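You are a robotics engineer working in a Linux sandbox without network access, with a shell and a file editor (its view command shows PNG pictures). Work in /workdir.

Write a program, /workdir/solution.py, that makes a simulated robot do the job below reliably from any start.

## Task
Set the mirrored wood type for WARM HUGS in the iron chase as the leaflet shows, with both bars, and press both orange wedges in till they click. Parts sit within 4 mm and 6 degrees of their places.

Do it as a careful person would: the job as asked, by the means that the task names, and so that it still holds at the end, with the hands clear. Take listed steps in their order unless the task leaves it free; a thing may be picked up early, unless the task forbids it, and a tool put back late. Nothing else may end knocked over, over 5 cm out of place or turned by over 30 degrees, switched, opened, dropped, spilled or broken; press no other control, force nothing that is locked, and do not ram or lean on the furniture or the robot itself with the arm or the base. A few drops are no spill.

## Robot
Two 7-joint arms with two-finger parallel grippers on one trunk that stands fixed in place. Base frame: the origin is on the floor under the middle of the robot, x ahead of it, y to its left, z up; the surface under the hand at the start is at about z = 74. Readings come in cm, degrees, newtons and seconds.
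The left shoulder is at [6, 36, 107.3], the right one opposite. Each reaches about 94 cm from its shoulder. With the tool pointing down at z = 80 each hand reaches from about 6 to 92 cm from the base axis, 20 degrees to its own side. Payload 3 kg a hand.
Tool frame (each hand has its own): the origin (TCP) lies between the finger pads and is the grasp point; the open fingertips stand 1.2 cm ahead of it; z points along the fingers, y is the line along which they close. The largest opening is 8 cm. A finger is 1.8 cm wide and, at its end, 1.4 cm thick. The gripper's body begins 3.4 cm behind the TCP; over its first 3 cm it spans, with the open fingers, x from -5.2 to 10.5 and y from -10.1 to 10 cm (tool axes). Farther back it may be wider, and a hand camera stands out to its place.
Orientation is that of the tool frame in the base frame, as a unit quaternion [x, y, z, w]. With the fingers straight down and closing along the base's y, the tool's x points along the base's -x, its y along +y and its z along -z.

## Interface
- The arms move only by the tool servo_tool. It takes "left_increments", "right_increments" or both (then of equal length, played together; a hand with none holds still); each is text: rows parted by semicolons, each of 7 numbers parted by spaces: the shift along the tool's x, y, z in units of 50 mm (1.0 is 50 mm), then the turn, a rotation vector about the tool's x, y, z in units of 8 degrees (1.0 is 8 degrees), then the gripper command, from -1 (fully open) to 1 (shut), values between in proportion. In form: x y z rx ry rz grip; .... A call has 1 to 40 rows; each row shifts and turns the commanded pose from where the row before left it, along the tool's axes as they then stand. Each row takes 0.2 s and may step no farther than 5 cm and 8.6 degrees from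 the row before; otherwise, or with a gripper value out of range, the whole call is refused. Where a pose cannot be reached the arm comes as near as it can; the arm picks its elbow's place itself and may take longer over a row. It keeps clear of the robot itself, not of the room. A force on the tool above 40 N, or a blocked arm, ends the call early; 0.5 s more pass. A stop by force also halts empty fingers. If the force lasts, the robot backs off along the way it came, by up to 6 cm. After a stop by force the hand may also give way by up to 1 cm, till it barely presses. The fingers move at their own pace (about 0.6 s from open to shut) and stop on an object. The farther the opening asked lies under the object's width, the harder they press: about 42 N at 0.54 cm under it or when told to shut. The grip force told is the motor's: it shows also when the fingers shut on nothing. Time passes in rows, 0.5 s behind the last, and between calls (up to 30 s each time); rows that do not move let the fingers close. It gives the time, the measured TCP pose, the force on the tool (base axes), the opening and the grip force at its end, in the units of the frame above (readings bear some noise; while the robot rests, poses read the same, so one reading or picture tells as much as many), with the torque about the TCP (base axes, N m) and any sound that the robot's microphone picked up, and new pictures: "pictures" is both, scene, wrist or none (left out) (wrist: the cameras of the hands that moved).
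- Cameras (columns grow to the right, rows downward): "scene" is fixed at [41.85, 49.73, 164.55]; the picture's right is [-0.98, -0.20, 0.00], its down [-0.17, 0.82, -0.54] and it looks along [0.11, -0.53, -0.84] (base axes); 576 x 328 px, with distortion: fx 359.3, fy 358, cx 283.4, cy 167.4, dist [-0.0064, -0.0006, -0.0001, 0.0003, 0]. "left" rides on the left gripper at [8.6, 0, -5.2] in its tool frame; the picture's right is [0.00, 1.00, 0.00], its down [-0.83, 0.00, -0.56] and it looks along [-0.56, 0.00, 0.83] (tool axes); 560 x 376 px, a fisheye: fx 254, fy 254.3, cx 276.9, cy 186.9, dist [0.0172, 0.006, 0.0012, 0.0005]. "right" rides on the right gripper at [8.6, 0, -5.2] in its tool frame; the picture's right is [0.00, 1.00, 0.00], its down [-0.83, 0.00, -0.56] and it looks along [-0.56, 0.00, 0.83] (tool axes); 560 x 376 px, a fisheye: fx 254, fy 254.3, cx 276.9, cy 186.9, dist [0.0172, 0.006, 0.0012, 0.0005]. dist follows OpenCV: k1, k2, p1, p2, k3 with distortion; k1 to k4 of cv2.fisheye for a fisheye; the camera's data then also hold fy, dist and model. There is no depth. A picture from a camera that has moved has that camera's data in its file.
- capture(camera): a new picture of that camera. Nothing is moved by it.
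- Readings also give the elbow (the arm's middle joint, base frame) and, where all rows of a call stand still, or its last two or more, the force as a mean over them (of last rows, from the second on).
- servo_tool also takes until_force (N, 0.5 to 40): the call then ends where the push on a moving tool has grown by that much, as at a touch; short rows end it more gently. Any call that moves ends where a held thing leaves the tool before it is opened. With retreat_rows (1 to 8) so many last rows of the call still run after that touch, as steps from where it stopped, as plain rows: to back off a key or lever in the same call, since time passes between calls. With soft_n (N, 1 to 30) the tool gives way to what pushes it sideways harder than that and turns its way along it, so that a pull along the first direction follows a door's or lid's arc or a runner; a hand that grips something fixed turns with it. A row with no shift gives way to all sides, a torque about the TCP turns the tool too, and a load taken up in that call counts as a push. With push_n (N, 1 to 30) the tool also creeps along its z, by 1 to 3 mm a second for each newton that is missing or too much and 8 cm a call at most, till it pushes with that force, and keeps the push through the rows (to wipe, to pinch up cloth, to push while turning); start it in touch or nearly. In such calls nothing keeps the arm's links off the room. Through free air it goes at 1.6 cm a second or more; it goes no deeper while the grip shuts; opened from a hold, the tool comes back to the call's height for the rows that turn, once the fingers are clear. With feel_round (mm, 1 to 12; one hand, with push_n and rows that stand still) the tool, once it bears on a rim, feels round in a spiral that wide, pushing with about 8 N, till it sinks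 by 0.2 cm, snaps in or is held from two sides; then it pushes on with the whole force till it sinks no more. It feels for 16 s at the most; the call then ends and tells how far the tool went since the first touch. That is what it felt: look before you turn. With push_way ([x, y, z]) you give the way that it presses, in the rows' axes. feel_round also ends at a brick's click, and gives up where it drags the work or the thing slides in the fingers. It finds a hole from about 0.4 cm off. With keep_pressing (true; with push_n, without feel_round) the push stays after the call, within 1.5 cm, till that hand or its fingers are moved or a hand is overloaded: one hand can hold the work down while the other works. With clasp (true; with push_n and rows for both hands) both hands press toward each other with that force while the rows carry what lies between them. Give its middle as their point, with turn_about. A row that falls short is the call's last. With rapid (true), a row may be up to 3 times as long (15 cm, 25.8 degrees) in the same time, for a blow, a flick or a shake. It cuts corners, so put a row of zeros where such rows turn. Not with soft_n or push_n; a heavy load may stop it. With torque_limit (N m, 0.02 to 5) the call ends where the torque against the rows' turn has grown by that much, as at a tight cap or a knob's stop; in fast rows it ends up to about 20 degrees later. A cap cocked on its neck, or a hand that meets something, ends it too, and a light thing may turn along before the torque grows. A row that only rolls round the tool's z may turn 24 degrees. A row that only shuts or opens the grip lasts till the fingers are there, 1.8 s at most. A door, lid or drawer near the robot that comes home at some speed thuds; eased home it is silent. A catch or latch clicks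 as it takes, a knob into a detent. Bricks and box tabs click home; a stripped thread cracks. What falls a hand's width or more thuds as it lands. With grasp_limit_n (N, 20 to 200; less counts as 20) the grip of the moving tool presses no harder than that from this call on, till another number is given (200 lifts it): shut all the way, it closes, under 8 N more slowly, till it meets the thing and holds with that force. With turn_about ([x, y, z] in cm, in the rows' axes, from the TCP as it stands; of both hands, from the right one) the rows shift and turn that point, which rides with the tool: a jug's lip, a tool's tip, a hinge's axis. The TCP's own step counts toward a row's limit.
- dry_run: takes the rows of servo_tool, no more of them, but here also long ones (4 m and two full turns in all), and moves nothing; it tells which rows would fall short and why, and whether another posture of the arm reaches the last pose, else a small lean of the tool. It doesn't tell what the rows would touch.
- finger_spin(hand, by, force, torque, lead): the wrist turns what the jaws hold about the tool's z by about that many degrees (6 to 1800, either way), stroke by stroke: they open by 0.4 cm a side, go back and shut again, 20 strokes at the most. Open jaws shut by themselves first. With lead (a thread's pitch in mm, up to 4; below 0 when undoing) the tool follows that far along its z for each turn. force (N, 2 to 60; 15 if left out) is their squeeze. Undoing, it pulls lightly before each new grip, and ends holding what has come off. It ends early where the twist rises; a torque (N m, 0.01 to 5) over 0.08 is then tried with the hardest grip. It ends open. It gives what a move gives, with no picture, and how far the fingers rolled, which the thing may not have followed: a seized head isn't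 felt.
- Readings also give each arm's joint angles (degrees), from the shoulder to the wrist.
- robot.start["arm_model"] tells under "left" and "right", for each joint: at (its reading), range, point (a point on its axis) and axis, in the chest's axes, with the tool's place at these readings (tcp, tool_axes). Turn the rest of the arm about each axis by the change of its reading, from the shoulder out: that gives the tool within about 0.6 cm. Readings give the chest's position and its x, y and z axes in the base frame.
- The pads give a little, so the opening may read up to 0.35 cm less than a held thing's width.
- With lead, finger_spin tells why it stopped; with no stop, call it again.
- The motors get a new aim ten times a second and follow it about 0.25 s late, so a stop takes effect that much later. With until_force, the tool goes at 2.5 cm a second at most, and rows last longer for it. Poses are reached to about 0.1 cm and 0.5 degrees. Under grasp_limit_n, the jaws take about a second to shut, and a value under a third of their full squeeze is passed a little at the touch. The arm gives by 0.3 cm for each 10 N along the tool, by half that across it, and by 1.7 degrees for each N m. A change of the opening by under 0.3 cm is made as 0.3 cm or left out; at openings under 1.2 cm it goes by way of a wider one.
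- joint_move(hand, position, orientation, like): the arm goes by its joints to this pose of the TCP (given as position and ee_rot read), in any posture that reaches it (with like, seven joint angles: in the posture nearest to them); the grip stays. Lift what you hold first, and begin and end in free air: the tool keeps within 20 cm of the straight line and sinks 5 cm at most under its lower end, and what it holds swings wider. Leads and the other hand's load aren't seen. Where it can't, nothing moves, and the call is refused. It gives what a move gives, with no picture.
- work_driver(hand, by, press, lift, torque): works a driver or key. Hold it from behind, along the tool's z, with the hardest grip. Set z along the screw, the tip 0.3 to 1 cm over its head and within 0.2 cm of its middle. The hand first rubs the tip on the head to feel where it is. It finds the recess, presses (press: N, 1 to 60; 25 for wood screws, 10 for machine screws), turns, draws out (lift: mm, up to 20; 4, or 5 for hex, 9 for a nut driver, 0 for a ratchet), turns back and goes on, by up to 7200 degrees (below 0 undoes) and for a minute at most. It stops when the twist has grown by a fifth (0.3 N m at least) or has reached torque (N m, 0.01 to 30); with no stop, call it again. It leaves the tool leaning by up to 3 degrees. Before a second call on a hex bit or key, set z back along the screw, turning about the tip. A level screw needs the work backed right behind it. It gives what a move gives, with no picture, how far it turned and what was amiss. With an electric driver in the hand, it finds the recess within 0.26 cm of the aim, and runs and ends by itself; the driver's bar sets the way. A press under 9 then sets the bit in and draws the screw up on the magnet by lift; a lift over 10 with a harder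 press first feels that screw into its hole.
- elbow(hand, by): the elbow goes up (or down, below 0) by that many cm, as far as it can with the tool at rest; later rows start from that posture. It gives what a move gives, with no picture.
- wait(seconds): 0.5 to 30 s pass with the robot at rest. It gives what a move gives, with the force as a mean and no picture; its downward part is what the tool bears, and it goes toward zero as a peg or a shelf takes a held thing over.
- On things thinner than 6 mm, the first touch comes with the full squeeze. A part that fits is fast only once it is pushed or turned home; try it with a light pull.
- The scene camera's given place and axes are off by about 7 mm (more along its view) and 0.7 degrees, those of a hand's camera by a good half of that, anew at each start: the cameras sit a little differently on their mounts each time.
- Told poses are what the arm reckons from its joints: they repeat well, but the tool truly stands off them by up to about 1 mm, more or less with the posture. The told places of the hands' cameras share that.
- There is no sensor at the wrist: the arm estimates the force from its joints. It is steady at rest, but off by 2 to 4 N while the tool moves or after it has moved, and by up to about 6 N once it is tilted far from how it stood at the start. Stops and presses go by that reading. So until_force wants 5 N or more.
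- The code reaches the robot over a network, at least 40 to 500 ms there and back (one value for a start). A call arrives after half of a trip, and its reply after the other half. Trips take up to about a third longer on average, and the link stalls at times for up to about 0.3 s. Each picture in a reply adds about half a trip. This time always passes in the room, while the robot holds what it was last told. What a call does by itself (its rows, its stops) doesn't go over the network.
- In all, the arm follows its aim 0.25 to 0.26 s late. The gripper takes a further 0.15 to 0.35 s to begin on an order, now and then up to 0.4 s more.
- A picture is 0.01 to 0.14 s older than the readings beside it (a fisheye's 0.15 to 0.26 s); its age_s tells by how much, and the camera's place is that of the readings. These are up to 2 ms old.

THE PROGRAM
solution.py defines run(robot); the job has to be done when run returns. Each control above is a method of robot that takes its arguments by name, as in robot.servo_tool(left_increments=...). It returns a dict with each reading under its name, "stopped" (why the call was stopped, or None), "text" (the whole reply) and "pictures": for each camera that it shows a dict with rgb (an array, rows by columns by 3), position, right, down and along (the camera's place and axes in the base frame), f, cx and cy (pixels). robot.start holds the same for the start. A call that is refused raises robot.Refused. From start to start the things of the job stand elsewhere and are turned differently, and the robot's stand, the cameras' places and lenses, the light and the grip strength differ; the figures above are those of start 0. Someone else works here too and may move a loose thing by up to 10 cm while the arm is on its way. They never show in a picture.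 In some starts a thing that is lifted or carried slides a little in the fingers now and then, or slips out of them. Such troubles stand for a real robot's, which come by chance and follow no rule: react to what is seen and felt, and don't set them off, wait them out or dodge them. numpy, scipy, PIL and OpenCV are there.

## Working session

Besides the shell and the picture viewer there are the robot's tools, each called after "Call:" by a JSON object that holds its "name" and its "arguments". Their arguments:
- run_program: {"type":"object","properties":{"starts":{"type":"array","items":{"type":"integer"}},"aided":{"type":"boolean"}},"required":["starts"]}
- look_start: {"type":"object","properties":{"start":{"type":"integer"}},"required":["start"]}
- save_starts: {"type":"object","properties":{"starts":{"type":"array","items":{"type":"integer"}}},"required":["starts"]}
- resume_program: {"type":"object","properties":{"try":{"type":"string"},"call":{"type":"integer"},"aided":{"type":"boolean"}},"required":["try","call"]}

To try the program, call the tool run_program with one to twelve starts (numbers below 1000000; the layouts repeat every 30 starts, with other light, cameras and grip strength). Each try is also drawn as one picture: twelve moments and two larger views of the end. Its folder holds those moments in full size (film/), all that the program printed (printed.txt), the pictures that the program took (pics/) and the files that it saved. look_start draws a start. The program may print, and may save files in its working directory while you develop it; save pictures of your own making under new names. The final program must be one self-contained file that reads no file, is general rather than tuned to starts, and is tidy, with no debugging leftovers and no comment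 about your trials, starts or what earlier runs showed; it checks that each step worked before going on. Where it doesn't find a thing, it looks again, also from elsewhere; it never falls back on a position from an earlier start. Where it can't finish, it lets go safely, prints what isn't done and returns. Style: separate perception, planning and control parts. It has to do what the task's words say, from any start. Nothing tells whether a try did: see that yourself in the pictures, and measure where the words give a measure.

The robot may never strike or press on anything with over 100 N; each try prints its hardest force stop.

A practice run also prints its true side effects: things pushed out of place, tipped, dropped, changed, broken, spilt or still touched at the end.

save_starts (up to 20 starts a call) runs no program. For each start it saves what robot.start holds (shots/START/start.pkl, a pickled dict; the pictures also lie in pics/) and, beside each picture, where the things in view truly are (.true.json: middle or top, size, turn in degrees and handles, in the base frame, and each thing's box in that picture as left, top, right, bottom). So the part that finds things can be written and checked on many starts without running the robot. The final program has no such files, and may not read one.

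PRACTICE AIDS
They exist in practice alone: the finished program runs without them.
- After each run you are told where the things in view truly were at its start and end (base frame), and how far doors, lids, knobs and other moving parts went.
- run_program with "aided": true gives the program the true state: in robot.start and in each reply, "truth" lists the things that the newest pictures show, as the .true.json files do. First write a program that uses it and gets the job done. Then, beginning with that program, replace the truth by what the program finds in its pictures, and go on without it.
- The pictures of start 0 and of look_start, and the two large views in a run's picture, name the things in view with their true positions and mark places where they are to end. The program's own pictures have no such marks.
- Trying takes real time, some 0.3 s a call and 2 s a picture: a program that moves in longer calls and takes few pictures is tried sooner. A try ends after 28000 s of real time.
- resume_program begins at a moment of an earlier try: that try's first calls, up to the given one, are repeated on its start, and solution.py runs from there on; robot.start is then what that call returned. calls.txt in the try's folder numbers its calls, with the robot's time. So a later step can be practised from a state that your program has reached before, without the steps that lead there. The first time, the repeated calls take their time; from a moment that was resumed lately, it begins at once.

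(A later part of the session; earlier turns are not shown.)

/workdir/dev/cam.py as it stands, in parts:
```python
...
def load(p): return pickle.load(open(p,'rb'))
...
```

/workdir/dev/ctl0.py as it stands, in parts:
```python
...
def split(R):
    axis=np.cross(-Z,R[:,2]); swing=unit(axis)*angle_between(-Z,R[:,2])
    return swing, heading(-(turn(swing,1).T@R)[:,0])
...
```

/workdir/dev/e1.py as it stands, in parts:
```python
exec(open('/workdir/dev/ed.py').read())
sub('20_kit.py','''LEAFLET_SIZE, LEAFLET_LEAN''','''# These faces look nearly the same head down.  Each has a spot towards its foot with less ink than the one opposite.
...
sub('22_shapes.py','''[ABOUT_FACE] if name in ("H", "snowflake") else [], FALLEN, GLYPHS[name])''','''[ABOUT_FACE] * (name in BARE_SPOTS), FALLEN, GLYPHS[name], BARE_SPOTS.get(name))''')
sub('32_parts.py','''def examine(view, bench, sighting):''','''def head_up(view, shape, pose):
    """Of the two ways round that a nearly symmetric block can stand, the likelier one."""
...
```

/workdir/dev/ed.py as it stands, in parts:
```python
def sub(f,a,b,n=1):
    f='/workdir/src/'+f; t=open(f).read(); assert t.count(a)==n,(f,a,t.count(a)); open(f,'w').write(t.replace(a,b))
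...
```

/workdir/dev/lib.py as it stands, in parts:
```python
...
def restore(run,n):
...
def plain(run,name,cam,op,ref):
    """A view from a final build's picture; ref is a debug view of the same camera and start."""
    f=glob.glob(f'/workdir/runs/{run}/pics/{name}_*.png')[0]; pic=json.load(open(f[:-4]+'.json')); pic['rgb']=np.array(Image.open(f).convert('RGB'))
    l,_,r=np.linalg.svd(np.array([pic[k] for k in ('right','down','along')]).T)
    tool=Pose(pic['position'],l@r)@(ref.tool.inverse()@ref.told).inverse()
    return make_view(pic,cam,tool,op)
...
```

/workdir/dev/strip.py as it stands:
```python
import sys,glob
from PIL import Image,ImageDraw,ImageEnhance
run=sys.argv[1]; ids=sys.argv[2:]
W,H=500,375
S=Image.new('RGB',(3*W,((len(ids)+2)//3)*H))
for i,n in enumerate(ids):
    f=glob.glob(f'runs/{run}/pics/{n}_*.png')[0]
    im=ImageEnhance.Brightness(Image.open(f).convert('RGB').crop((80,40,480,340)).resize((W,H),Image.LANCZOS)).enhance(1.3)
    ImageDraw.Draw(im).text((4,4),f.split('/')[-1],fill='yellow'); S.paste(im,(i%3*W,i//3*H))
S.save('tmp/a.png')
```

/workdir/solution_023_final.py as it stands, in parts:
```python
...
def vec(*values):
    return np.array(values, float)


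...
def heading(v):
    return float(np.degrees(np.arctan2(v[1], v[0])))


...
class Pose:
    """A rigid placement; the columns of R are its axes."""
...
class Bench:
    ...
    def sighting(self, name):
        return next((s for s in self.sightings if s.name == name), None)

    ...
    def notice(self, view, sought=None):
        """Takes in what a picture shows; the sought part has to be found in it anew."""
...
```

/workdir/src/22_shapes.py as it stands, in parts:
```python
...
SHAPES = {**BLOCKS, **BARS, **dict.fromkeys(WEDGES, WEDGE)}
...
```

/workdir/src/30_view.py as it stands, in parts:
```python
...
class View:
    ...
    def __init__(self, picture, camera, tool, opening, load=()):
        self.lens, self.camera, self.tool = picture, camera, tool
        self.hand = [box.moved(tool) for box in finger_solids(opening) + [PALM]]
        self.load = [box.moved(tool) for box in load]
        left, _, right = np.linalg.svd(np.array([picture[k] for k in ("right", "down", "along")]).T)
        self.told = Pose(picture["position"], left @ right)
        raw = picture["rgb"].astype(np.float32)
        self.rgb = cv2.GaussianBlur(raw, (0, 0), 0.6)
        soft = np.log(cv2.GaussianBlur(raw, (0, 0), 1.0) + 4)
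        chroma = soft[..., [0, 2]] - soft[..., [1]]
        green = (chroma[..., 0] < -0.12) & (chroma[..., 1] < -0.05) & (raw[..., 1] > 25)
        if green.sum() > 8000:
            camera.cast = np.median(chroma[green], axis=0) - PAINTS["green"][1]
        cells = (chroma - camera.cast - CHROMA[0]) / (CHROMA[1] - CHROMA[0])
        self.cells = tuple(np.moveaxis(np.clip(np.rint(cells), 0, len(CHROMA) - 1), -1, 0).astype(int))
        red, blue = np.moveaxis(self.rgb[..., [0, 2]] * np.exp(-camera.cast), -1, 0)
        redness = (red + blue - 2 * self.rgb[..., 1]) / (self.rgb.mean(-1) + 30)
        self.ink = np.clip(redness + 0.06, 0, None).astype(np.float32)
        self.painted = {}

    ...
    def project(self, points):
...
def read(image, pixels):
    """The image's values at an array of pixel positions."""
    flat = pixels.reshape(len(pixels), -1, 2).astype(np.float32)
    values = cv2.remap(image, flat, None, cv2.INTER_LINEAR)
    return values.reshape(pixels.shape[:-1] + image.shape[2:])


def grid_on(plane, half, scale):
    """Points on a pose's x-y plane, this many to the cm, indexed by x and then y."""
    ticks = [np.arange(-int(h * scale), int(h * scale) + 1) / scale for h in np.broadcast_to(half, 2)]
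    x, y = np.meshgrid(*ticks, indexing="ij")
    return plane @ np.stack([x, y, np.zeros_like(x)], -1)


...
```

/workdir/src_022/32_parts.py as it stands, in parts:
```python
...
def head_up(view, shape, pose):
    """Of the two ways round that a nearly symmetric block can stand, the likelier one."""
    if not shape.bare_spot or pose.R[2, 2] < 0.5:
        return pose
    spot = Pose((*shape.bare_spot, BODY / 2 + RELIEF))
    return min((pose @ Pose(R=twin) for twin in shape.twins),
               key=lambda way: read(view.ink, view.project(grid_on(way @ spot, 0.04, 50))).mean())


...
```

View /workdir/tmp/a.png

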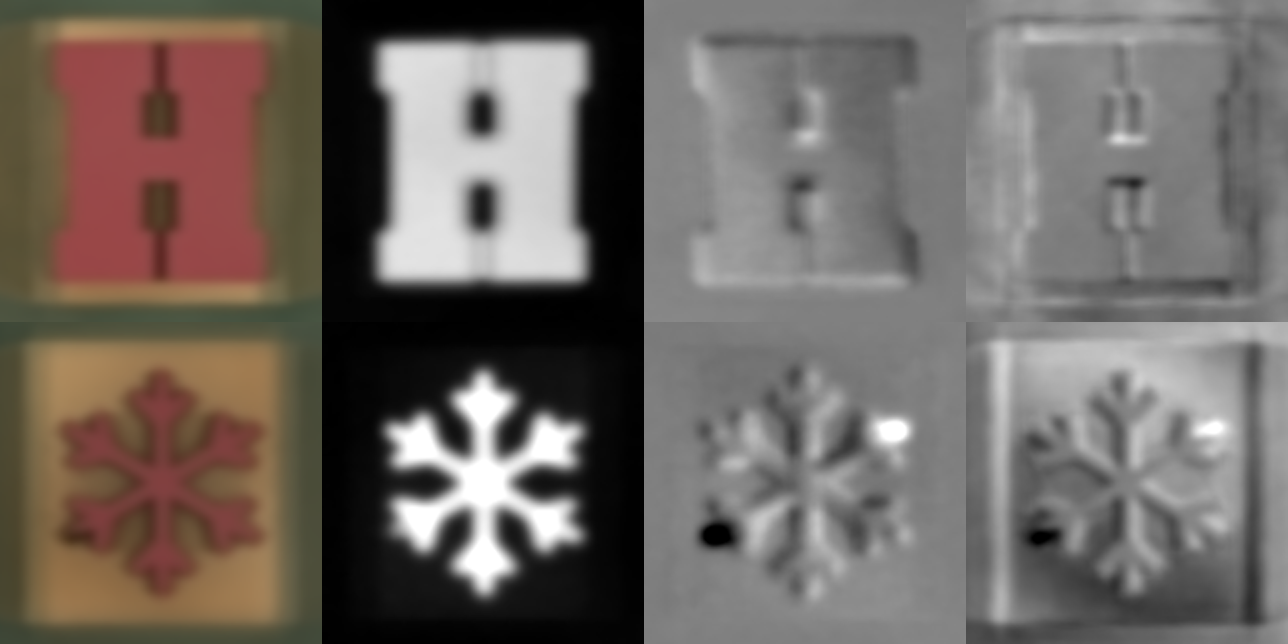

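```bash
cd /workdir && cat > dev/t_h3.py <<'E'
exec(open('/workdir/dev/lib.py').read())
R=pickle.load(open('tmp/h.pkl','rb'))
ix=lambda c:int(round(80+c*40))
def prof(im,w=0.12): return im[ix(-w):ix(w)+1].mean(0)
def spot(p,c,w=0.04): return p[ix(c-w):ix(c+w)+1].mean()
def stats(r):
    out={}
    red=r['rgb'][...,0]; 
    for nm,im in (('ink',r['ink']),('red',red),('lum',r['rgb'].mean(-1))):
        p=prof(im,0.04 if nm=='ink' else 0.1); full=spot(p,0,0.1); hole=(spot(p,0.55,0.1)+spot(p,-0.55,0.1))/2
        out[nm]=(spot(p,0.3)-spot(p,-0.3))/(full-hole+1e-6)
        out[nm+'_c']=(full-hole)/full
    # stem-relative
    for nm,im in (('inkS',r['ink']),('redS',red)):
        stem=(im[ix(-0.7):ix(-0.45)].mean(0)+im[ix(0.45):ix(0.7)].mean(0))/2
        p=1-prof(im,0.15)/stem
        a,b=p[ix(0.1):ix(0.5)+1].mean(),p[ix(-0.5):ix(-0.1)+1].mean()
        out[nm]=(b-a)/(abs(a+b)+1e-6)*2
        a,b=p[ix(0.1):ix(1.05)+1].mean(),p[ix(-1.05):ix(-0.1)+1].mean()
        out[nm+'area']=(b-a)/(abs(a+b)+1e-6)*2
    return out
for kind in ('SIGHT','HOLD','SET'):
    G=[r for r in R if r['j'][3]=='H' and r['j'][2]==kind and r['sc']>0.7 and r['open'][ix(-.5):ix(.5),ix(-1):ix(1)].all()]
    S=[stats(r) for r in G]; print(kind,len(G))
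    for k in S[0]:
        a=np.array([s[k] for s in S]); print('  %-9s mean %.3f sd %.3f z %.1f wrong %d'%(k,a.mean(),a.std(),a.mean()/a.std(),(a<0).sum()),np.sort(a)[:5])
    if kind=='SIGHT':
        for r,s in zip(G,S):
            if s['ink']<0.12 or s['red']<0.1: print('     ',r['j'],r['eye'],round(r['sc'],2),{k:round(float(v),2) for k,v in s.items()})
E
python dev/t_h3.py
```

```text
SIGHT 61
  ink       mean 0.172 sd 0.098 z 1.8 wrong 3 [-0.06 -0.03 -0.02  0.03  0.04]
  ink_c     mean 0.851 sd 0.076 z 11.1 wrong 0 [0.66 0.71 0.72 0.74 0.74]
  red       mean 0.246 sd 0.508 z 0.5 wrong 11 [-1.44 -1.   -0.74 -0.5  -0.32]
  red_c     mean 0.462 sd 0.130 z 3.6 wrong 0 [0.08 0.19 0.27 0.28 0.29]
  lum       mean 0.138 sd 2.470 z 0.1 wrong 11 [-17.09  -1.95  -1.93  -1.58  -0.67]
  lum_c     mean 0.393 sd 0.196 z 2.0 wrong 2 [-0.23 -0.02  0.08  0.1   0.12]
  inkS      mean 0.186 sd 0.110 z 1.7 wrong 2 [-0.16 -0.03  0.01  0.01  0.06]
  inkSarea  mean 0.091 sd 0.073 z 1.2 wrong 4 [-0.22 -0.07 -0.03 -0.    0.  ]
  redS      mean 0.204 sd 0.374 z 0.5 wrong 11 [-0.88 -0.78 -0.55 -0.26 -0.16]
  redSarea  mean 0.070 sd 0.124 z 0.6 wrong 9 [-0.46 -0.27 -0.17 -0.13 -0.05]
      ('016_start0', 61, 'SIGHT', 'H') [ 8.45 -0.28 12.27] 1.01 {'ink': 0.07, 'ink_c': 0.91, 'red': 0.48, 'red_c': 0.44, 'lum': 0.77, 'lum_c': 0.33, 'inkS': 0.06, 'inkSarea': 0.07, 'redS': 0.47, 'redSarea': 0.15}
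      ('016_start2', 60, 'SIGHT', 'H') [-8.44 -0.05 11.75] 1.01 {'ink': 0.07, 'ink_c': 0.9, 'red': 0.6, 'red_c': 0.34, 'lum': 1.33, 'lum_c': 0.2, 'inkS': 0.16, 'inkSarea': 0.14, 'redS': 0.52, 'redSarea': 0.14}
      ('016_start22', 77, 'SIGHT', 'H') [ 8.81 -0.19 11.9 ] 0.95 {'ink': 0.03, 'ink_c': 0.9, 'red': 0.9, 'red_c': 0.39, 'lum': 1.43, 'lum_c': 0.31, 'inkS': 0.12, 'inkSarea': 0.09, 'redS': 0.59, 'redSarea': 0.15}
      ('016_start7', 63, 'SIGHT', 'H') [-9.21 -0.19 11.84] 0.98 {'ink': 0.17, 'ink_c': 0.78, 'red': 0.07, 'red_c': 0.44, 'lum': 0.06, 'lum_c': 0.39, 'inkS': 0.11, 'inkSarea': 0.02, 'redS': 0.06, 'redSarea': 0.04}
      ('017_start33', 73, 'SIGHT', 'H') [ 8.52 -0.51 12.1 ] 0.92 {'ink': 0.11, 'ink_c': 0.71, 'red': 0.06, 'red_c': 0.56, 'lum': 0.1, 'lum_c': 0.55, 'inkS': 0.19, 'inkSarea': 0.16, 'redS': -0.0, 'redSarea': 0.01}
      ('017_start38', 66, 'SIGHT', 'H') [ 9.32  0.06 12.64] 0.94 {'ink': 0.35, 'ink_c': 0.84, 'red': -0.05, 'red_c': 0.45, 'lum': -0.24, 'lum_c': 0.37, 'inkS': 0.37, 'inkSarea': 0.09, 'redS': -0.15, 'redSarea': -0.05}
      ('017_start40', 67, 'SIGHT', 'H') [-8.15  0.45 10.5 ] 0.98 {'ink': 0.08, 'ink_c': 0.92, 'red': 0.08, 'red_c': 0.38, 'lum': 0.12, 'lum_c': 0.26, 'inkS': 0.12, 'inkSarea': 0.12, 'redS': 0.01, 'redSarea': -0.05}
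      ('017_start42', 61, 'SIGHT', 'H') [ 9.16  0.11 11.97] 0.96 {'ink': 0.07, 'ink_c': 0.78, 'red': 0.28, 'red_c': 0.56, 'lum': 0.35, 'lum_c': 0.54, 'inkS': 0.09, 'inkSarea': 0.12, 'redS': 0.17, 'redSarea': 0.06}
      ('017_start43', 71, 'SIGHT', 'H') [ 8.74  0.04 11.78] 0.97 {'ink': 0.27, 'ink_c': 0.8, 'red': 0.07, 'red_c': 0.63, 'lum': 0.03, 'lum_c': 0.61, 'inkS': 0.24, 'inkSarea': 0.09, 'redS': 0.02, 'redSarea': 0.05}
      ('017_start44', 69, 'SIGHT', 'H') [-7.35  0.68 10.98] 0.94 {'ink': 0.22, 'ink_c': 0.96, 'red': -0.06, 'red_c': 0.35, 'lum': -0.44, 'lum_c': 0.22, 'inkS': 0.2, 'inkSarea': 0.14, 'redS': -0.14, 'redSarea': 0.14}
      ('017_start45', 62, 'SIGHT', 'H') [ 9.09 -0.16 12.13] 0.97 {'ink': -0.06, 'ink_c': 0.86, 'red': 0.49, 'red_c': 0.43, 'lum': 0.72, 'lum_c': 0.37, 'inkS': -0.03, 'inkSarea': 0.06, 'redS': 0.37, 'redSarea': 0.06}
      ('017_start48', 61, 'SIGHT', 'H') [-8.48 -0.05 11.72] 0.98 {'ink': 0.09, 'ink_c': 0.83, 'red': 0.28, 'red_c': 0.48, 'lum': 0.36, 'lum_c': 0.42, 'inkS': 0.14, 'inkSarea': 0.09, 'redS': 0.3, 'redSarea': 0.17}
      ('017_start49', 66, 'SIGHT', 'H') [ 8.71 -0.28 11.83] 0.96 {'ink': 0.11, 'ink_c': 0.79, 'red': 0.23, 'red_c': 0.53, 'lum': 0.32, 'lum_c': 0.52, 'inkS': 0.19, 'inkSarea': 0.17, 'redS': 0.21, 'redSarea': 0.06}
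      ('018_start50', 99, 'SIGHT', 'H') [ 9.09  0.05 12.6 ] 0.98 {'ink': 0.06, 'ink_c': 0.9, 'red': 0.55, 'red_c': 0.37, 'lum': 0.85, 'lum_c': 0.3, 'inkS': 0.09, 'inkSarea': 0.1, 'redS': 0.47, 'redSarea': 0.08}
      ('019_start32', 62, 'SIGHT', 'H') [-8.53  0.55 12.32] 0.99 {'ink': 0.07, 'ink_c': 0.92, 'red': 0.66, 'red_c': 0.27, 'lum': 2.39, 'lum_c': 0.1, 'inkS': 0.14, 'inkSarea': 0.1, 'redS': 0.49, 'redSarea': 0.13}
      ('019_start35', 69, 'SIGHT', 'H') [-8.74  0.41 11.89] 1.01 {'ink': 0.26, 'ink_c': 0.9, 'red': -0.01, 'red_c': 0.54, 'lum': -0.14, 'lum_c': 0.46, 'inkS': 0.23, 'inkSarea': 0.09, 'redS': 0.01, 'redSarea': 0.02}
      ('019_start56', 63, 'SIGHT', 'H') [-8.4   0.34 11.75] 0.98 {'ink': 0.19, 'ink_c': 0.75, 'red': 0.01, 'red_c': 0.5, 'lum': 0.0, 'lum_c': 0.48, 'inkS': 0.25, 'inkSarea': 0.13, 'redS': -0.02, 'redSarea': 0.01}
      ('020_start39', 63, 'SIGHT', 'H') [ 8.54 -0.12 11.4 ] 1.0 {'ink': 0.31, 'ink_c': 0.9, 'red': -0.29, 'red_c': 0.38, 'lum': -0.67, 'lum_c': 0.25, 'inkS': 0.38, 'inkSarea': 0.2, 'redS': -0.26, 'redSarea': -0.27}
      ('020_start41', 66, 'SIGHT', 'H') [-9.26 -0.09 12.52] 0.97 {'ink': 0.35, 'ink_c': 0.91, 'red': -0.74, 'red_c': 0.36, 'lum': -1.93, 'lum_c': 0.24, 'inkS': 0.34, 'inkSarea': 0.13, 'redS': -0.78, 'redSarea': -0.17}
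      ('020_start41', 68, 'SIGHT', 'H') [-9.11  3.3  12.41] 0.87 {'ink': 0.21, 'ink_c': 0.84, 'red': -0.32, 'red_c': 0.33, 'lum': -0.55, 'lum_c': 0.25, 'inkS': 0.2, 'inkSarea': 0.12, 'redS': -0.16, 'redSarea': 0.06}
      ('020_start46', 79, 'SIGHT', 'H') [-8.7   0.12 11.75] 0.94 {'ink': 0.1, 'ink_c': 0.85, 'red': 0.16, 'red_c': 0.63, 'lum': 0.16, 'lum_c': 0.67, 'inkS': 0.01, 'inkSarea': 0.01, 'redS': 0.12, 'redSarea': 0.03}
      ('021_start60', 62, 'SIGHT', 'H') [ 8.78 -0.01 12.72] 1.0 {'ink': 0.09, 'ink_c': 0.89, 'red': 0.46, 'red_c': 0.36, 'lum': 0.76, 'lum_c': 0.26, 'inkS': 0.11, 'inkSarea': 0.05, 'redS': 0.38, 'redSarea': 0.21}
      ('021_start62', 60, 'SIGHT', 'H') [-8.2  -0.63 11.46] 0.99 {'ink': 0.04, 'ink_c': 0.89, 'red': 0.57, 'red_c': 0.46, 'lum': 0.88, 'lum_c': 0.37, 'inkS': 0.1, 'inkSarea': 0.06, 'redS': 0.46, 'redSarea': 0.09}
      ('021_start67', 62, 'SIGHT', 'H') [-8.41 -0.64 11.17] 1.02 {'ink': 0.08, 'ink_c': 0.92, 'red': 0.58, 'red_c': 0.41, 'lum': 0.82, 'lum_c': 0.32, 'inkS': 0.1, 'inkSarea': 0.08, 'redS': 0.44, 'redSarea': 0.08}
      ('021_start69', 61, 'SIGHT', 'H') [ 8.67  0.12 11.51] 1.0 {'ink': 0.29, 'ink_c': 0.9, 'red': -1.0, 'red_c': 0.37, 'lum': -1.95, 'lum_c': 0.26, 'inkS': 0.33, 'inkSarea': 0.15, 'redS': -0.88, 'redSarea': -0.46}
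      ('021_start71', 63, 'SIGHT', 'H') [-8.69  0.62 11.19] 0.98 {'ink': 0.15, 'ink_c': 0.87, 'red': -0.08, 'red_c': 0.42, 'lum': -0.22, 'lum_c': 0.35, 'inkS': 0.15, 'inkSarea': 0.05, 'redS': -0.1, 'redSarea': 0.1}
      ('022_start72', 74, 'SIGHT', 'H') [ 7.29  4.47 11.96] 0.87 {'ink': 0.29, 'ink_c': 0.74, 'red': -0.11, 'red_c': 0.51, 'lum': -0.08, 'lum_c': 0.54, 'inkS': 0.38, 'inkSarea': 0.05, 'redS': -0.16, 'redSarea': -0.02}
      ('022_start73', 66, 'SIGHT', 'H') [-7.65  3.87 11.28] 0.99 {'ink': 0.15, 'ink_c': 0.99, 'red': -1.44, 'red_c': 0.08, 'lum': 0.94, 'lum_c': -0.23, 'inkS': 0.13, 'inkSarea': 0.07, 'redS': 0.0, 'redSarea': 0.43}
      ('022_start74', 76, 'SIGHT', 'H') [-9.07  0.02 11.9 ] 0.96 {'ink': 0.29, 'ink_c': 0.89, 'red': -0.5, 'red_c': 0.42, 'lum': -1.58, 'lum_c': 0.26, 'inkS': 0.3, 'inkSarea': 0.09, 'redS': -0.55, 'redSarea': -0.02}
      ('022_start78', 61, 'SIGHT', 'H') [-8.93  0.12 11.88] 0.97 {'ink': 0.1, 'ink_c': 0.78, 'red': 0.13, 'red_c': 0.57, 'lum': 0.16, 'lum_c': 0.54, 'inkS': 0.2, 'inkSarea': 0.12, 'redS': 0.12, 'redSarea': 0.09}
      ('022_start80', 67, 'SIGHT', 'H') [-0.31 -8.72 11.95] 1.0 {'ink': -0.03, 'ink_c': 0.92, 'red': 2.15, 'red_c': 0.28, 'lum': 5.01, 'lum_c': 0.14, 'inkS': 0.01, 'inkSarea': 0.07, 'redS': 1.14, 'redSarea': 0.15}
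      ('025_start102', 63, 'SIGHT', 'H') [ 7.6   4.51 11.54] 0.89 {'ink': -0.02, 'ink_c': 0.77, 'red': 0.05, 'red_c': 0.61, 'lum': 0.08, 'lum_c': 0.61, 'inkS': -0.16, 'inkSarea': -0.22, 'redS': 0.13, 'redSarea': 0.27}
HOLD 60
  ink       mean 0.170 sd 0.105 z 1.6 wrong 3 [-0.07 -0.02 -0.01  0.02  0.04]
  ink_c     mean 0.682 sd 0.101 z 6.7 wrong 0 [0.51 0.53 0.54 0.54 0.54]
  red       mean 0.197 sd 0.207 z 1.0 wrong 3 [-0.54 -0.03 -0.02  0.    0.06]
  red_c     mean 0.703 sd 0.159 z 4.4 wrong 0 [0.05 0.14 0.17 0.27 0.52]
  lum       mean 0.103 sd 1.102 z 0.1 wrong 3 [-8.09 -0.1  -0.06  0.01  0.01]
  lum_c     mean 0.721 sd 0.214 z 3.4 wrong 3 [-0.19 -0.05 -0.01  0.13  0.5 ]
  inkS      mean 0.191 sd 0.171 z 1.1 wrong 7 [-0.25 -0.15 -0.13 -0.06 -0.05]
  inkSarea  mean 0.104 sd 0.125 z 0.8 wrong 12 [-0.15 -0.08 -0.06 -0.05 -0.05]
  redS      mean 0.121 sd 0.188 z 0.6 wrong 6 [-0.56 -0.26 -0.2  -0.07 -0.03]
  redSarea  mean 0.024 sd 0.195 z 0.1 wrong 15 [-0.95 -0.87 -0.22 -0.18 -0.06]
SET 247
  ink       mean 0.133 sd 0.096 z 1.4 wrong 19 [-0.24 -0.11 -0.1  -0.1  -0.07]
  ink_c     mean 0.891 sd 0.063 z 14.0 wrong 0 [0.62 0.65 0.67 0.67 0.68]
  red       mean 0.216 sd 0.920 z 0.2 wrong 87 [-4.68 -3.2  -1.83 -1.62 -1.56]
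  red_c     mean 0.250 sd 0.083 z 3.0 wrong 0 [0.05 0.06 0.08 0.08 0.09]
  lum       mean 0.970 sd 35.817 z 0.0 wrong 92 [-261.6  -106.57  -67.56  -33.28  -32.66]
  lum_c     mean 0.113 sd 0.119 z 0.9 wrong 26 [-0.27 -0.17 -0.16 -0.15 -0.12]
  inkS      mean 0.144 sd 0.112 z 1.3 wrong 23 [-0.27 -0.15 -0.14 -0.07 -0.06]
  inkSarea  mean 0.079 sd 0.059 z 1.3 wrong 18 [-0.12 -0.07 -0.07 -0.06 -0.06]
  redS      mean 0.182 sd 0.600 z 0.3 wrong 86 [-1.96 -1.55 -1.41 -1.33 -1.31]
  redSarea  mean 0.047 sd 0.185 z 0.3 wrong 91 [-0.64 -0.53 -0.52 -0.46 -0.44]/workdir/dev/t_h3.py:16: RuntimeWarning: divide by zero encountered in divide
  p=1-prof(im,0.15)/stem
/workdir/dev/t_h3.py:16: RuntimeWarning: invalid value encountered in divide
  p=1-prof(im,0.15)/stem
```

```bash
cd /workdir && cat > dev/t_h4.py <<'E'
exec(open('/workdir/dev/lib.py').read())
R=pickle.load(open('tmp/h.pkl','rb'))
ix=lambda c:int(round(80+c*40))
def stat(r,w,y,hx,hy,x=0):
    im=(r['rgb']*np.exp(-np.r_[r['cast'][0],0,r['cast'][1]]))@w
    s=lambda cx,c,hx,hy: im[ix(cx-hx):ix(cx+hx)+1,ix(c-hy):ix(c+hy)+1].mean()
    return (s(-x,y,hx,hy)-s(x,-y,hx,hy))/abs(s(0,0,0.3,0.1))
for name,spots in (('H',[(0.3,0.04,0.04),(0.3,0.12,0.04),(0.28,0.12,0.04),(0.28,0.12,0.08),(0.32,0.12,0.06),(0.3,0.17,0.06)]),('snowflake',[(0.72,0.04,0.04,-1.13),(0.72,0.12,0.04,-1.13),(0.72,0.12,0.06,-1.08)])):
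  for w in ((1,-2,1),(1,-1.5,0),(1,-1.3,0),(1,-1.1,0),(1,-1.5,0.6),(1,-1,0.3),(1,-.8,0),(1,-1.6,1)):
    for sp in spots:
        out=''
        for kind in ('SIGHT','HOLD','SET'):
            G=[r for r in R if r['j'][3]==name and r['j'][2]==kind and r['sc']>0.7 and r['open'][ix(-.5):ix(.5),ix(-1):ix(1)].all()]
            a=np.array([stat(r,vec(*w),*sp) for r in G]); out+=' | %.3f z %.1f wrong %d min %.2f'%(a.mean(),a.mean()/a.std(),(a<0).sum(),a.min())
        if name=='H' or w in((1,-2,1),(1,-1.3,0),(1,-1.5,.6)): print(name[:1],w,sp,out)
E
python dev/t_h4.py
```

```text
H (1, -2, 1) (0.3, 0.04, 0.04)  | 0.173 z 2.6 wrong 0 min 0.02 | 0.151 z 1.9 wrong 2 min -0.03 | 0.135 z 1.1 wrong 44 min -0.19
H (1, -2, 1) (0.3, 0.12, 0.04)  | 0.160 z 2.5 wrong 0 min 0.02 | 0.141 z 1.9 wrong 1 min -0.03 | 0.125 z 1.1 wrong 42 min -0.18
H (1, -2, 1) (0.28, 0.12, 0.04)  | 0.172 z 2.5 wrong 0 min 0.02 | 0.157 z 1.9 wrong 1 min -0.03 | 0.133 z 1.1 wrong 42 min -0.18
H (1, -2, 1) (0.28, 0.12, 0.08)  | 0.156 z 2.5 wrong 0 min 0.01 | 0.134 z 1.8 wrong 2 min -0.02 | 0.124 z 1.1 wrong 42 min -0.16
H (1, -2, 1) (0.32, 0.12, 0.06)  | 0.146 z 2.4 wrong 0 min 0.01 | 0.126 z 1.8 wrong 1 min -0.02 | 0.116 z 1.1 wrong 44 min -0.17
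H (1, -2, 1) (0.3, 0.17, 0.06)  | 0.146 z 2.4 wrong 0 min 0.01 | 0.131 z 1.8 wrong 1 min -0.03 | 0.115 z 1.1 wrong 44 min -0.16
H (1, -1.5, 0) (0.3, 0.04, 0.04)  | -0.334 z -0.1 wrong 13 min -26.85 | 0.100 z 1.2 wrong 6 min -0.23 | 0.166 z 1.3 wrong 20 min -0.23
H (1, -1.5, 0) (0.3, 0.12, 0.04)  | -0.375 z -0.1 wrong 15 min -27.60 | 0.091 z 1.1 wrong 8 min -0.26 | 0.150 z 1.3 wrong 21 min -0.22
H (1, -1.5, 0) (0.28, 0.12, 0.04)  | -0.485 z -0.1 wrong 15 min -33.09 | 0.093 z 1.1 wrong 10 min -0.19 | 0.154 z 1.3 wrong 20 min -0.20
H (1, -1.5, 0) (0.28, 0.12, 0.08)  | -0.265 z -0.1 wrong 13 min -21.27 | 0.093 z 1.2 wrong 9 min -0.09 | 0.144 z 1.4 wrong 18 min -0.14
H (1, -1.5, 0) (0.32, 0.12, 0.06)  | -0.260 z -0.1 wrong 15 min -20.91 | 0.084 z 1.0 wrong 8 min -0.32 | 0.141 z 1.2 wrong 23 min -0.23
H (1, -1.5, 0) (0.3, 0.17, 0.06)  | -0.369 z -0.1 wrong 16 min -26.17 | 0.084 z 1.0 wrong 9 min -0.25 | 0.133 z 1.2 wrong 22 min -0.20
H (1, -1.3, 0) (0.3, 0.04, 0.04)  | 0.137 z 1.6 wrong 2 min -0.16 | 0.118 z 1.7 wrong 4 min -0.06 | 0.127 z 1.4 wrong 22 min -0.10
H (1, -1.3, 0) (0.3, 0.12, 0.04)  | 0.121 z 1.5 wrong 2 min -0.13 | 0.109 z 1.7 wrong 4 min -0.04 | 0.116 z 1.4 wrong 22 min -0.09
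H (1, -1.3, 0) (0.28, 0.12, 0.04)  | 0.128 z 1.6 wrong 2 min -0.10 | 0.117 z 1.7 wrong 3 min -0.03 | 0.121 z 1.5 wrong 20 min -0.09
H (1, -1.3, 0) (0.28, 0.12, 0.08)  | 0.122 z 1.6 wrong 2 min -0.11 | 0.106 z 1.6 wrong 5 min -0.03 | 0.113 z 1.4 wrong 20 min -0.08
H (1, -1.3, 0) (0.32, 0.12, 0.06)  | 0.112 z 1.4 wrong 3 min -0.16 | 0.098 z 1.6 wrong 4 min -0.05 | 0.108 z 1.3 wrong 26 min -0.09
H (1, -1.3, 0) (0.3, 0.17, 0.06)  | 0.109 z 1.5 wrong 2 min -0.11 | 0.101 z 1.6 wrong 3 min -0.03 | 0.105 z 1.4 wrong 21 min -0.08
H (1, -1.1, 0) (0.3, 0.04, 0.04)  | 0.129 z 1.9 wrong 3 min -0.04 | 0.127 z 1.7 wrong 3 min -0.05 | 0.104 z 1.0 wrong 50 min -0.15
H (1, -1.1, 0) (0.3, 0.12, 0.04)  | 0.119 z 1.8 wrong 3 min -0.03 | 0.118 z 1.6 wrong 3 min -0.03 | 0.097 z 1.0 wrong 49 min -0.14
H (1, -1.1, 0) (0.28, 0.12, 0.04)  | 0.128 z 1.9 wrong 2 min -0.03 | 0.131 z 1.7 wrong 3 min -0.04 | 0.103 z 1.0 wrong 49 min -0.14
H (1, -1.1, 0) (0.28, 0.12, 0.08)  | 0.117 z 1.9 wrong 2 min -0.03 | 0.113 z 1.6 wrong 3 min -0.04 | 0.096 z 1.0 wrong 50 min -0.13
H (1, -1.1, 0) (0.32, 0.12, 0.06)  | 0.108 z 1.7 wrong 3 min -0.04 | 0.104 z 1.5 wrong 3 min -0.04 | 0.089 z 0.9 wrong 51 min -0.14
H (1, -1.1, 0) (0.3, 0.17, 0.06)  | 0.108 z 1.8 wrong 2 min -0.03 | 0.109 z 1.6 wrong 3 min -0.03 | 0.089 z 1.0 wrong 50 min -0.13
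H (1, -1.5, 0.6) (0.3, 0.04, 0.04)  | 0.149 z 2.2 wrong 0 min 0.01 | 0.144 z 1.8 wrong 3 min -0.02 | 0.110 z 0.9 wrong 60 min -0.19
H (1, -1.5, 0.6) (0.3, 0.12, 0.04)  | 0.139 z 2.1 wrong 0 min 0.01 | 0.135 z 1.7 wrong 3 min -0.02 | 0.103 z 0.9 wrong 62 min -0.18
H (1, -1.5, 0.6) (0.28, 0.12, 0.04)  | 0.150 z 2.2 wrong 0 min 0.01 | 0.152 z 1.8 wrong 3 min -0.02 | 0.111 z 0.9 wrong 60 min -0.18
H (1, -1.5, 0.6) (0.28, 0.12, 0.08)  | 0.136 z 2.2 wrong 0 min 0.01 | 0.127 z 1.7 wrong 2 min -0.03 | 0.103 z 0.9 wrong 57 min -0.17
H (1, -1.5, 0.6) (0.32, 0.12, 0.06)  | 0.127 z 2.0 wrong 0 min 0.01 | 0.119 z 1.7 wrong 3 min -0.02 | 0.095 z 0.9 wrong 62 min -0.17
H (1, -1.5, 0.6) (0.3, 0.17, 0.06)  | 0.128 z 2.1 wrong 0 min 0.00 | 0.125 z 1.7 wrong 2 min -0.02 | 0.096 z 0.9 wrong 61 min -0.17
H (1, -1, 0.3) (0.3, 0.04, 0.04)  | 0.130 z 1.4 wrong 6 min -0.15 | 0.142 z 1.6 wrong 3 min -0.04 | 0.087 z 0.6 wrong 72 min -0.22
H (1, -1, 0.3) (0.3, 0.12, 0.04)  | 0.123 z 1.4 wrong 6 min -0.12 | 0.133 z 1.6 wrong 3 min -0.04 | 0.083 z 0.6 wrong 72 min -0.20
H (1, -1, 0.3) (0.28, 0.12, 0.04)  | 0.134 z 1.5 wrong 6 min -0.10 | 0.152 z 1.7 wrong 3 min -0.04 | 0.090 z 0.7 wrong 71 min -0.21
H (1, -1, 0.3) (0.28, 0.12, 0.08)  | 0.120 z 1.5 wrong 3 min -0.09 | 0.124 z 1.6 wrong 3 min -0.05 | 0.084 z 0.7 wrong 70 min -0.19
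H (1, -1, 0.3) (0.32, 0.12, 0.06)  | 0.111 z 1.3 wrong 5 min -0.14 | 0.115 z 1.4 wrong 3 min -0.04 | 0.076 z 0.6 wrong 72 min -0.20
H (1, -1, 0.3) (0.3, 0.17, 0.06)  | 0.114 z 1.4 wrong 6 min -0.10 | 0.123 z 1.5 wrong 3 min -0.04 | 0.078 z 0.6 wrong 71 min -0.19
H (1, -0.8, 0) (0.3, 0.04, 0.04)  | 0.121 z 1.3 wrong 6 min -0.17 | 0.135 z 1.5 wrong 3 min -0.05 | 0.083 z 0.6 wrong 72 min -0.22
H (1, -0.8, 0) (0.3, 0.12, 0.04)  | 0.115 z 1.3 wrong 6 min -0.14 | 0.126 z 1.5 wrong 3 min -0.05 | 0.079 z 0.6 wrong 73 min -0.20
H (1, -0.8, 0) (0.28, 0.12, 0.04)  | 0.125 z 1.4 wrong 7 min -0.12 | 0.144 z 1.6 wrong 3 min -0.05 | 0.085 z 0.7 wrong 72 min -0.20
H (1, -0.8, 0) (0.28, 0.12, 0.08)  | 0.112 z 1.5 wrong 4 min -0.11 | 0.118 z 1.5 wrong 3 min -0.05 | 0.079 z 0.7 wrong 70 min -0.17
H (1, -0.8, 0) (0.32, 0.12, 0.06)  | 0.104 z 1.2 wrong 6 min -0.16 | 0.109 z 1.3 wrong 3 min -0.05 | 0.072 z 0.6 wrong 75 min -0.20
H (1, -0.8, 0) (0.3, 0.17, 0.06)  | 0.106 z 1.3 wrong 7 min -0.12 | 0.117 z 1.5 wrong 3 min -0.04 | 0.074 z 0.6 wrong 73 min -0.18
H (1, -1.6, 1) (0.3, 0.04, 0.04)  | 0.151 z 1.7 wrong 2 min -0.06 | 0.155 z 1.7 wrong 3 min -0.02 | 0.102 z 0.7 wrong 68 min -0.22
H (1, -1.6, 1) (0.3, 0.12, 0.04)  | 0.143 z 1.8 wrong 1 min -0.04 | 0.146 z 1.7 wrong 2 min -0.02 | 0.097 z 0.7 wrong 68 min -0.21
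H (1, -1.6, 1) (0.28, 0.12, 0.04)  | 0.155 z 1.9 wrong 1 min -0.02 | 0.166 z 1.8 wrong 2 min -0.02 | 0.105 z 0.7 wrong 68 min -0.22
H (1, -1.6, 1) (0.28, 0.12, 0.08)  | 0.139 z 1.9 wrong 1 min -0.01 | 0.136 z 1.7 wrong 2 min -0.03 | 0.098 z 0.8 wrong 68 min -0.19
H (1, -1.6, 1) (0.32, 0.12, 0.06)  | 0.129 z 1.7 wrong 2 min -0.05 | 0.127 z 1.6 wrong 2 min -0.02 | 0.089 z 0.7 wrong 68 min -0.20
H (1, -1.6, 1) (0.3, 0.17, 0.06)  | 0.132 z 1.8 wrong 1 min -0.02 | 0.135 z 1.7 wrong 2 min -0.02 | 0.091 z 0.7 wrong 68 min -0.20
s (1, -2, 1) (0.72, 0.04, 0.04, -1.13)  | 0.445 z 5.2 wrong 0 min 0.23 | 0.543 z 3.0 wrong 0 min 0.04 | 0.438 z 5.2 wrong 0 min 0.19
s (1, -2, 1) (0.72, 0.12, 0.04, -1.13)  | 0.397 z 5.1 wrong 0 min 0.19 | 0.508 z 2.5 wrong 1 min -0.01 | 0.399 z 5.2 wrong 0 min 0.14
s (1, -2, 1) (0.72, 0.12, 0.06, -1.08)  | 0.385 z 4.9 wrong 0 min 0.17 | 0.476 z 2.3 wrong 2 min -0.07 | 0.396 z 5.3 wrong 0 min 0.14
s (1, -1.3, 0) (0.72, 0.04, 0.04, -1.13)  | 0.371 z 1.3 wrong 3 min -0.43 | 0.439 z 1.8 wrong 2 min -0.07 | 0.341 z 3.3 wrong 3 min -0.17
s (1, -1.3, 0) (0.72, 0.12, 0.04, -1.13)  | 0.341 z 1.1 wrong 3 min -0.64 | 0.410 z 1.8 wrong 2 min -0.08 | 0.307 z 3.6 wrong 1 min -0.12
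s (1, -1.3, 0) (0.72, 0.12, 0.06, -1.08)  | 0.334 z 1.1 wrong 2 min -0.69 | 0.393 z 2.0 wrong 2 min -0.18 | 0.306 z 3.0 wrong 3 min -0.17
s (1, -1.5, 0.6) (0.72, 0.04, 0.04, -1.13)  | 0.393 z 4.0 wrong 0 min 0.17 | 0.506 z 2.3 wrong 1 min -0.09 | 0.354 z 3.8 wrong 0 min 0.12
s (1, -1.5, 0.6) (0.72, 0.12, 0.04, -1.13)  | 0.351 z 3.5 wrong 0 min 0.13 | 0.467 z 1.9 wrong 4 min -0.14 | 0.326 z 3.5 wrong 0 min 0.09
s (1, -1.5, 0.6) (0.72, 0.12, 0.06, -1.08)  | 0.343 z 3.1 wrong 0 min 0.11 | 0.449 z 1.6 wrong 4 min -0.23 | 0.327 z 3.4 wrong 0 min 0.08
```

```bash
cd /workdir && python - <<'E'
exec(open('dev/ed.py').read())
sub('30_view.py','''        redness = (red + blue - 2 * self.rgb[..., 1]) / (self.rgb.mean(-1) + 30)
        self.ink = np.clip(redness + 0.06, 0, None).astype(np.float32)
''','''        self.redness = (red + blue - 2 * self.rgb[..., 1]).astype(np.float32)
        self.ink = np.clip(self.redness / (self.rgb.mean(-1) + 30) + 0.06, 0, None)
''')
sub('32_parts.py','read(view.ink, view.project(grid_on(way @ spot','read(view.redness, view.project(grid_on(way @ spot')
E
cat > dev/t_h5.py <<'E'
exec(open('/workdir/dev/lib.py').read())
import re
L=open('runs/025_start100/log.txt').read().split('\n'); n=0
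for l in L:
    w=l.split()
    if len(w)>2 and w[1]=='view': n=int(w[2])
    if len(w)>3 and w[1]=='SIGHT' and w[2]=='H': break
ref,B=restore('025_start100',n)
v=plain('024_start100','396',ref.camera,8,ref); print(v.ink.dtype)
B.notice(v,sought='H'); p=B.sighting('H').guesses[SHAPES['H']][0][1]; print('heading',heading(p.R[:,0]),'true -124')
for tw in SHAPES['H'].twins: print([read(im,v.project(grid_on(p@Pose(R=tw)@Pose((0,y,1.25)),0.04,50))).mean() for im,y in ((v.redness,-0.3),(v.ink,-0.3),(v.redness,0))])
E
python dev/t_h5.py; python dev/strip.py 024_start102 $(ls runs/024_start102/pics/*.png | sed 's/.*\///; s/_.*//' | sort -n | tail -16 | head -12); ls runs/024_start102/pics/*.png | sed 's/.*\///' | sort -n | tail -18 | tr '\n' ' '
```

```text
float32
heading -123.89726807403078 true -124
[np.float32(10.620214), np.float32(0.2626289), np.float32(32.52713)]
[np.float32(12.51264), np.float32(0.25354818), np.float32(32.52713)]
630_left.png 637_left.png 660_left.png 661_left.png 673_right.png 681_left.png 689_left.png 695_left.png 706_left.png 713_left.png 736_left.png 760_left.png 782_left.png 794_right.png 801_right.png 810_right.png 814_left.png 847_left.png 
```

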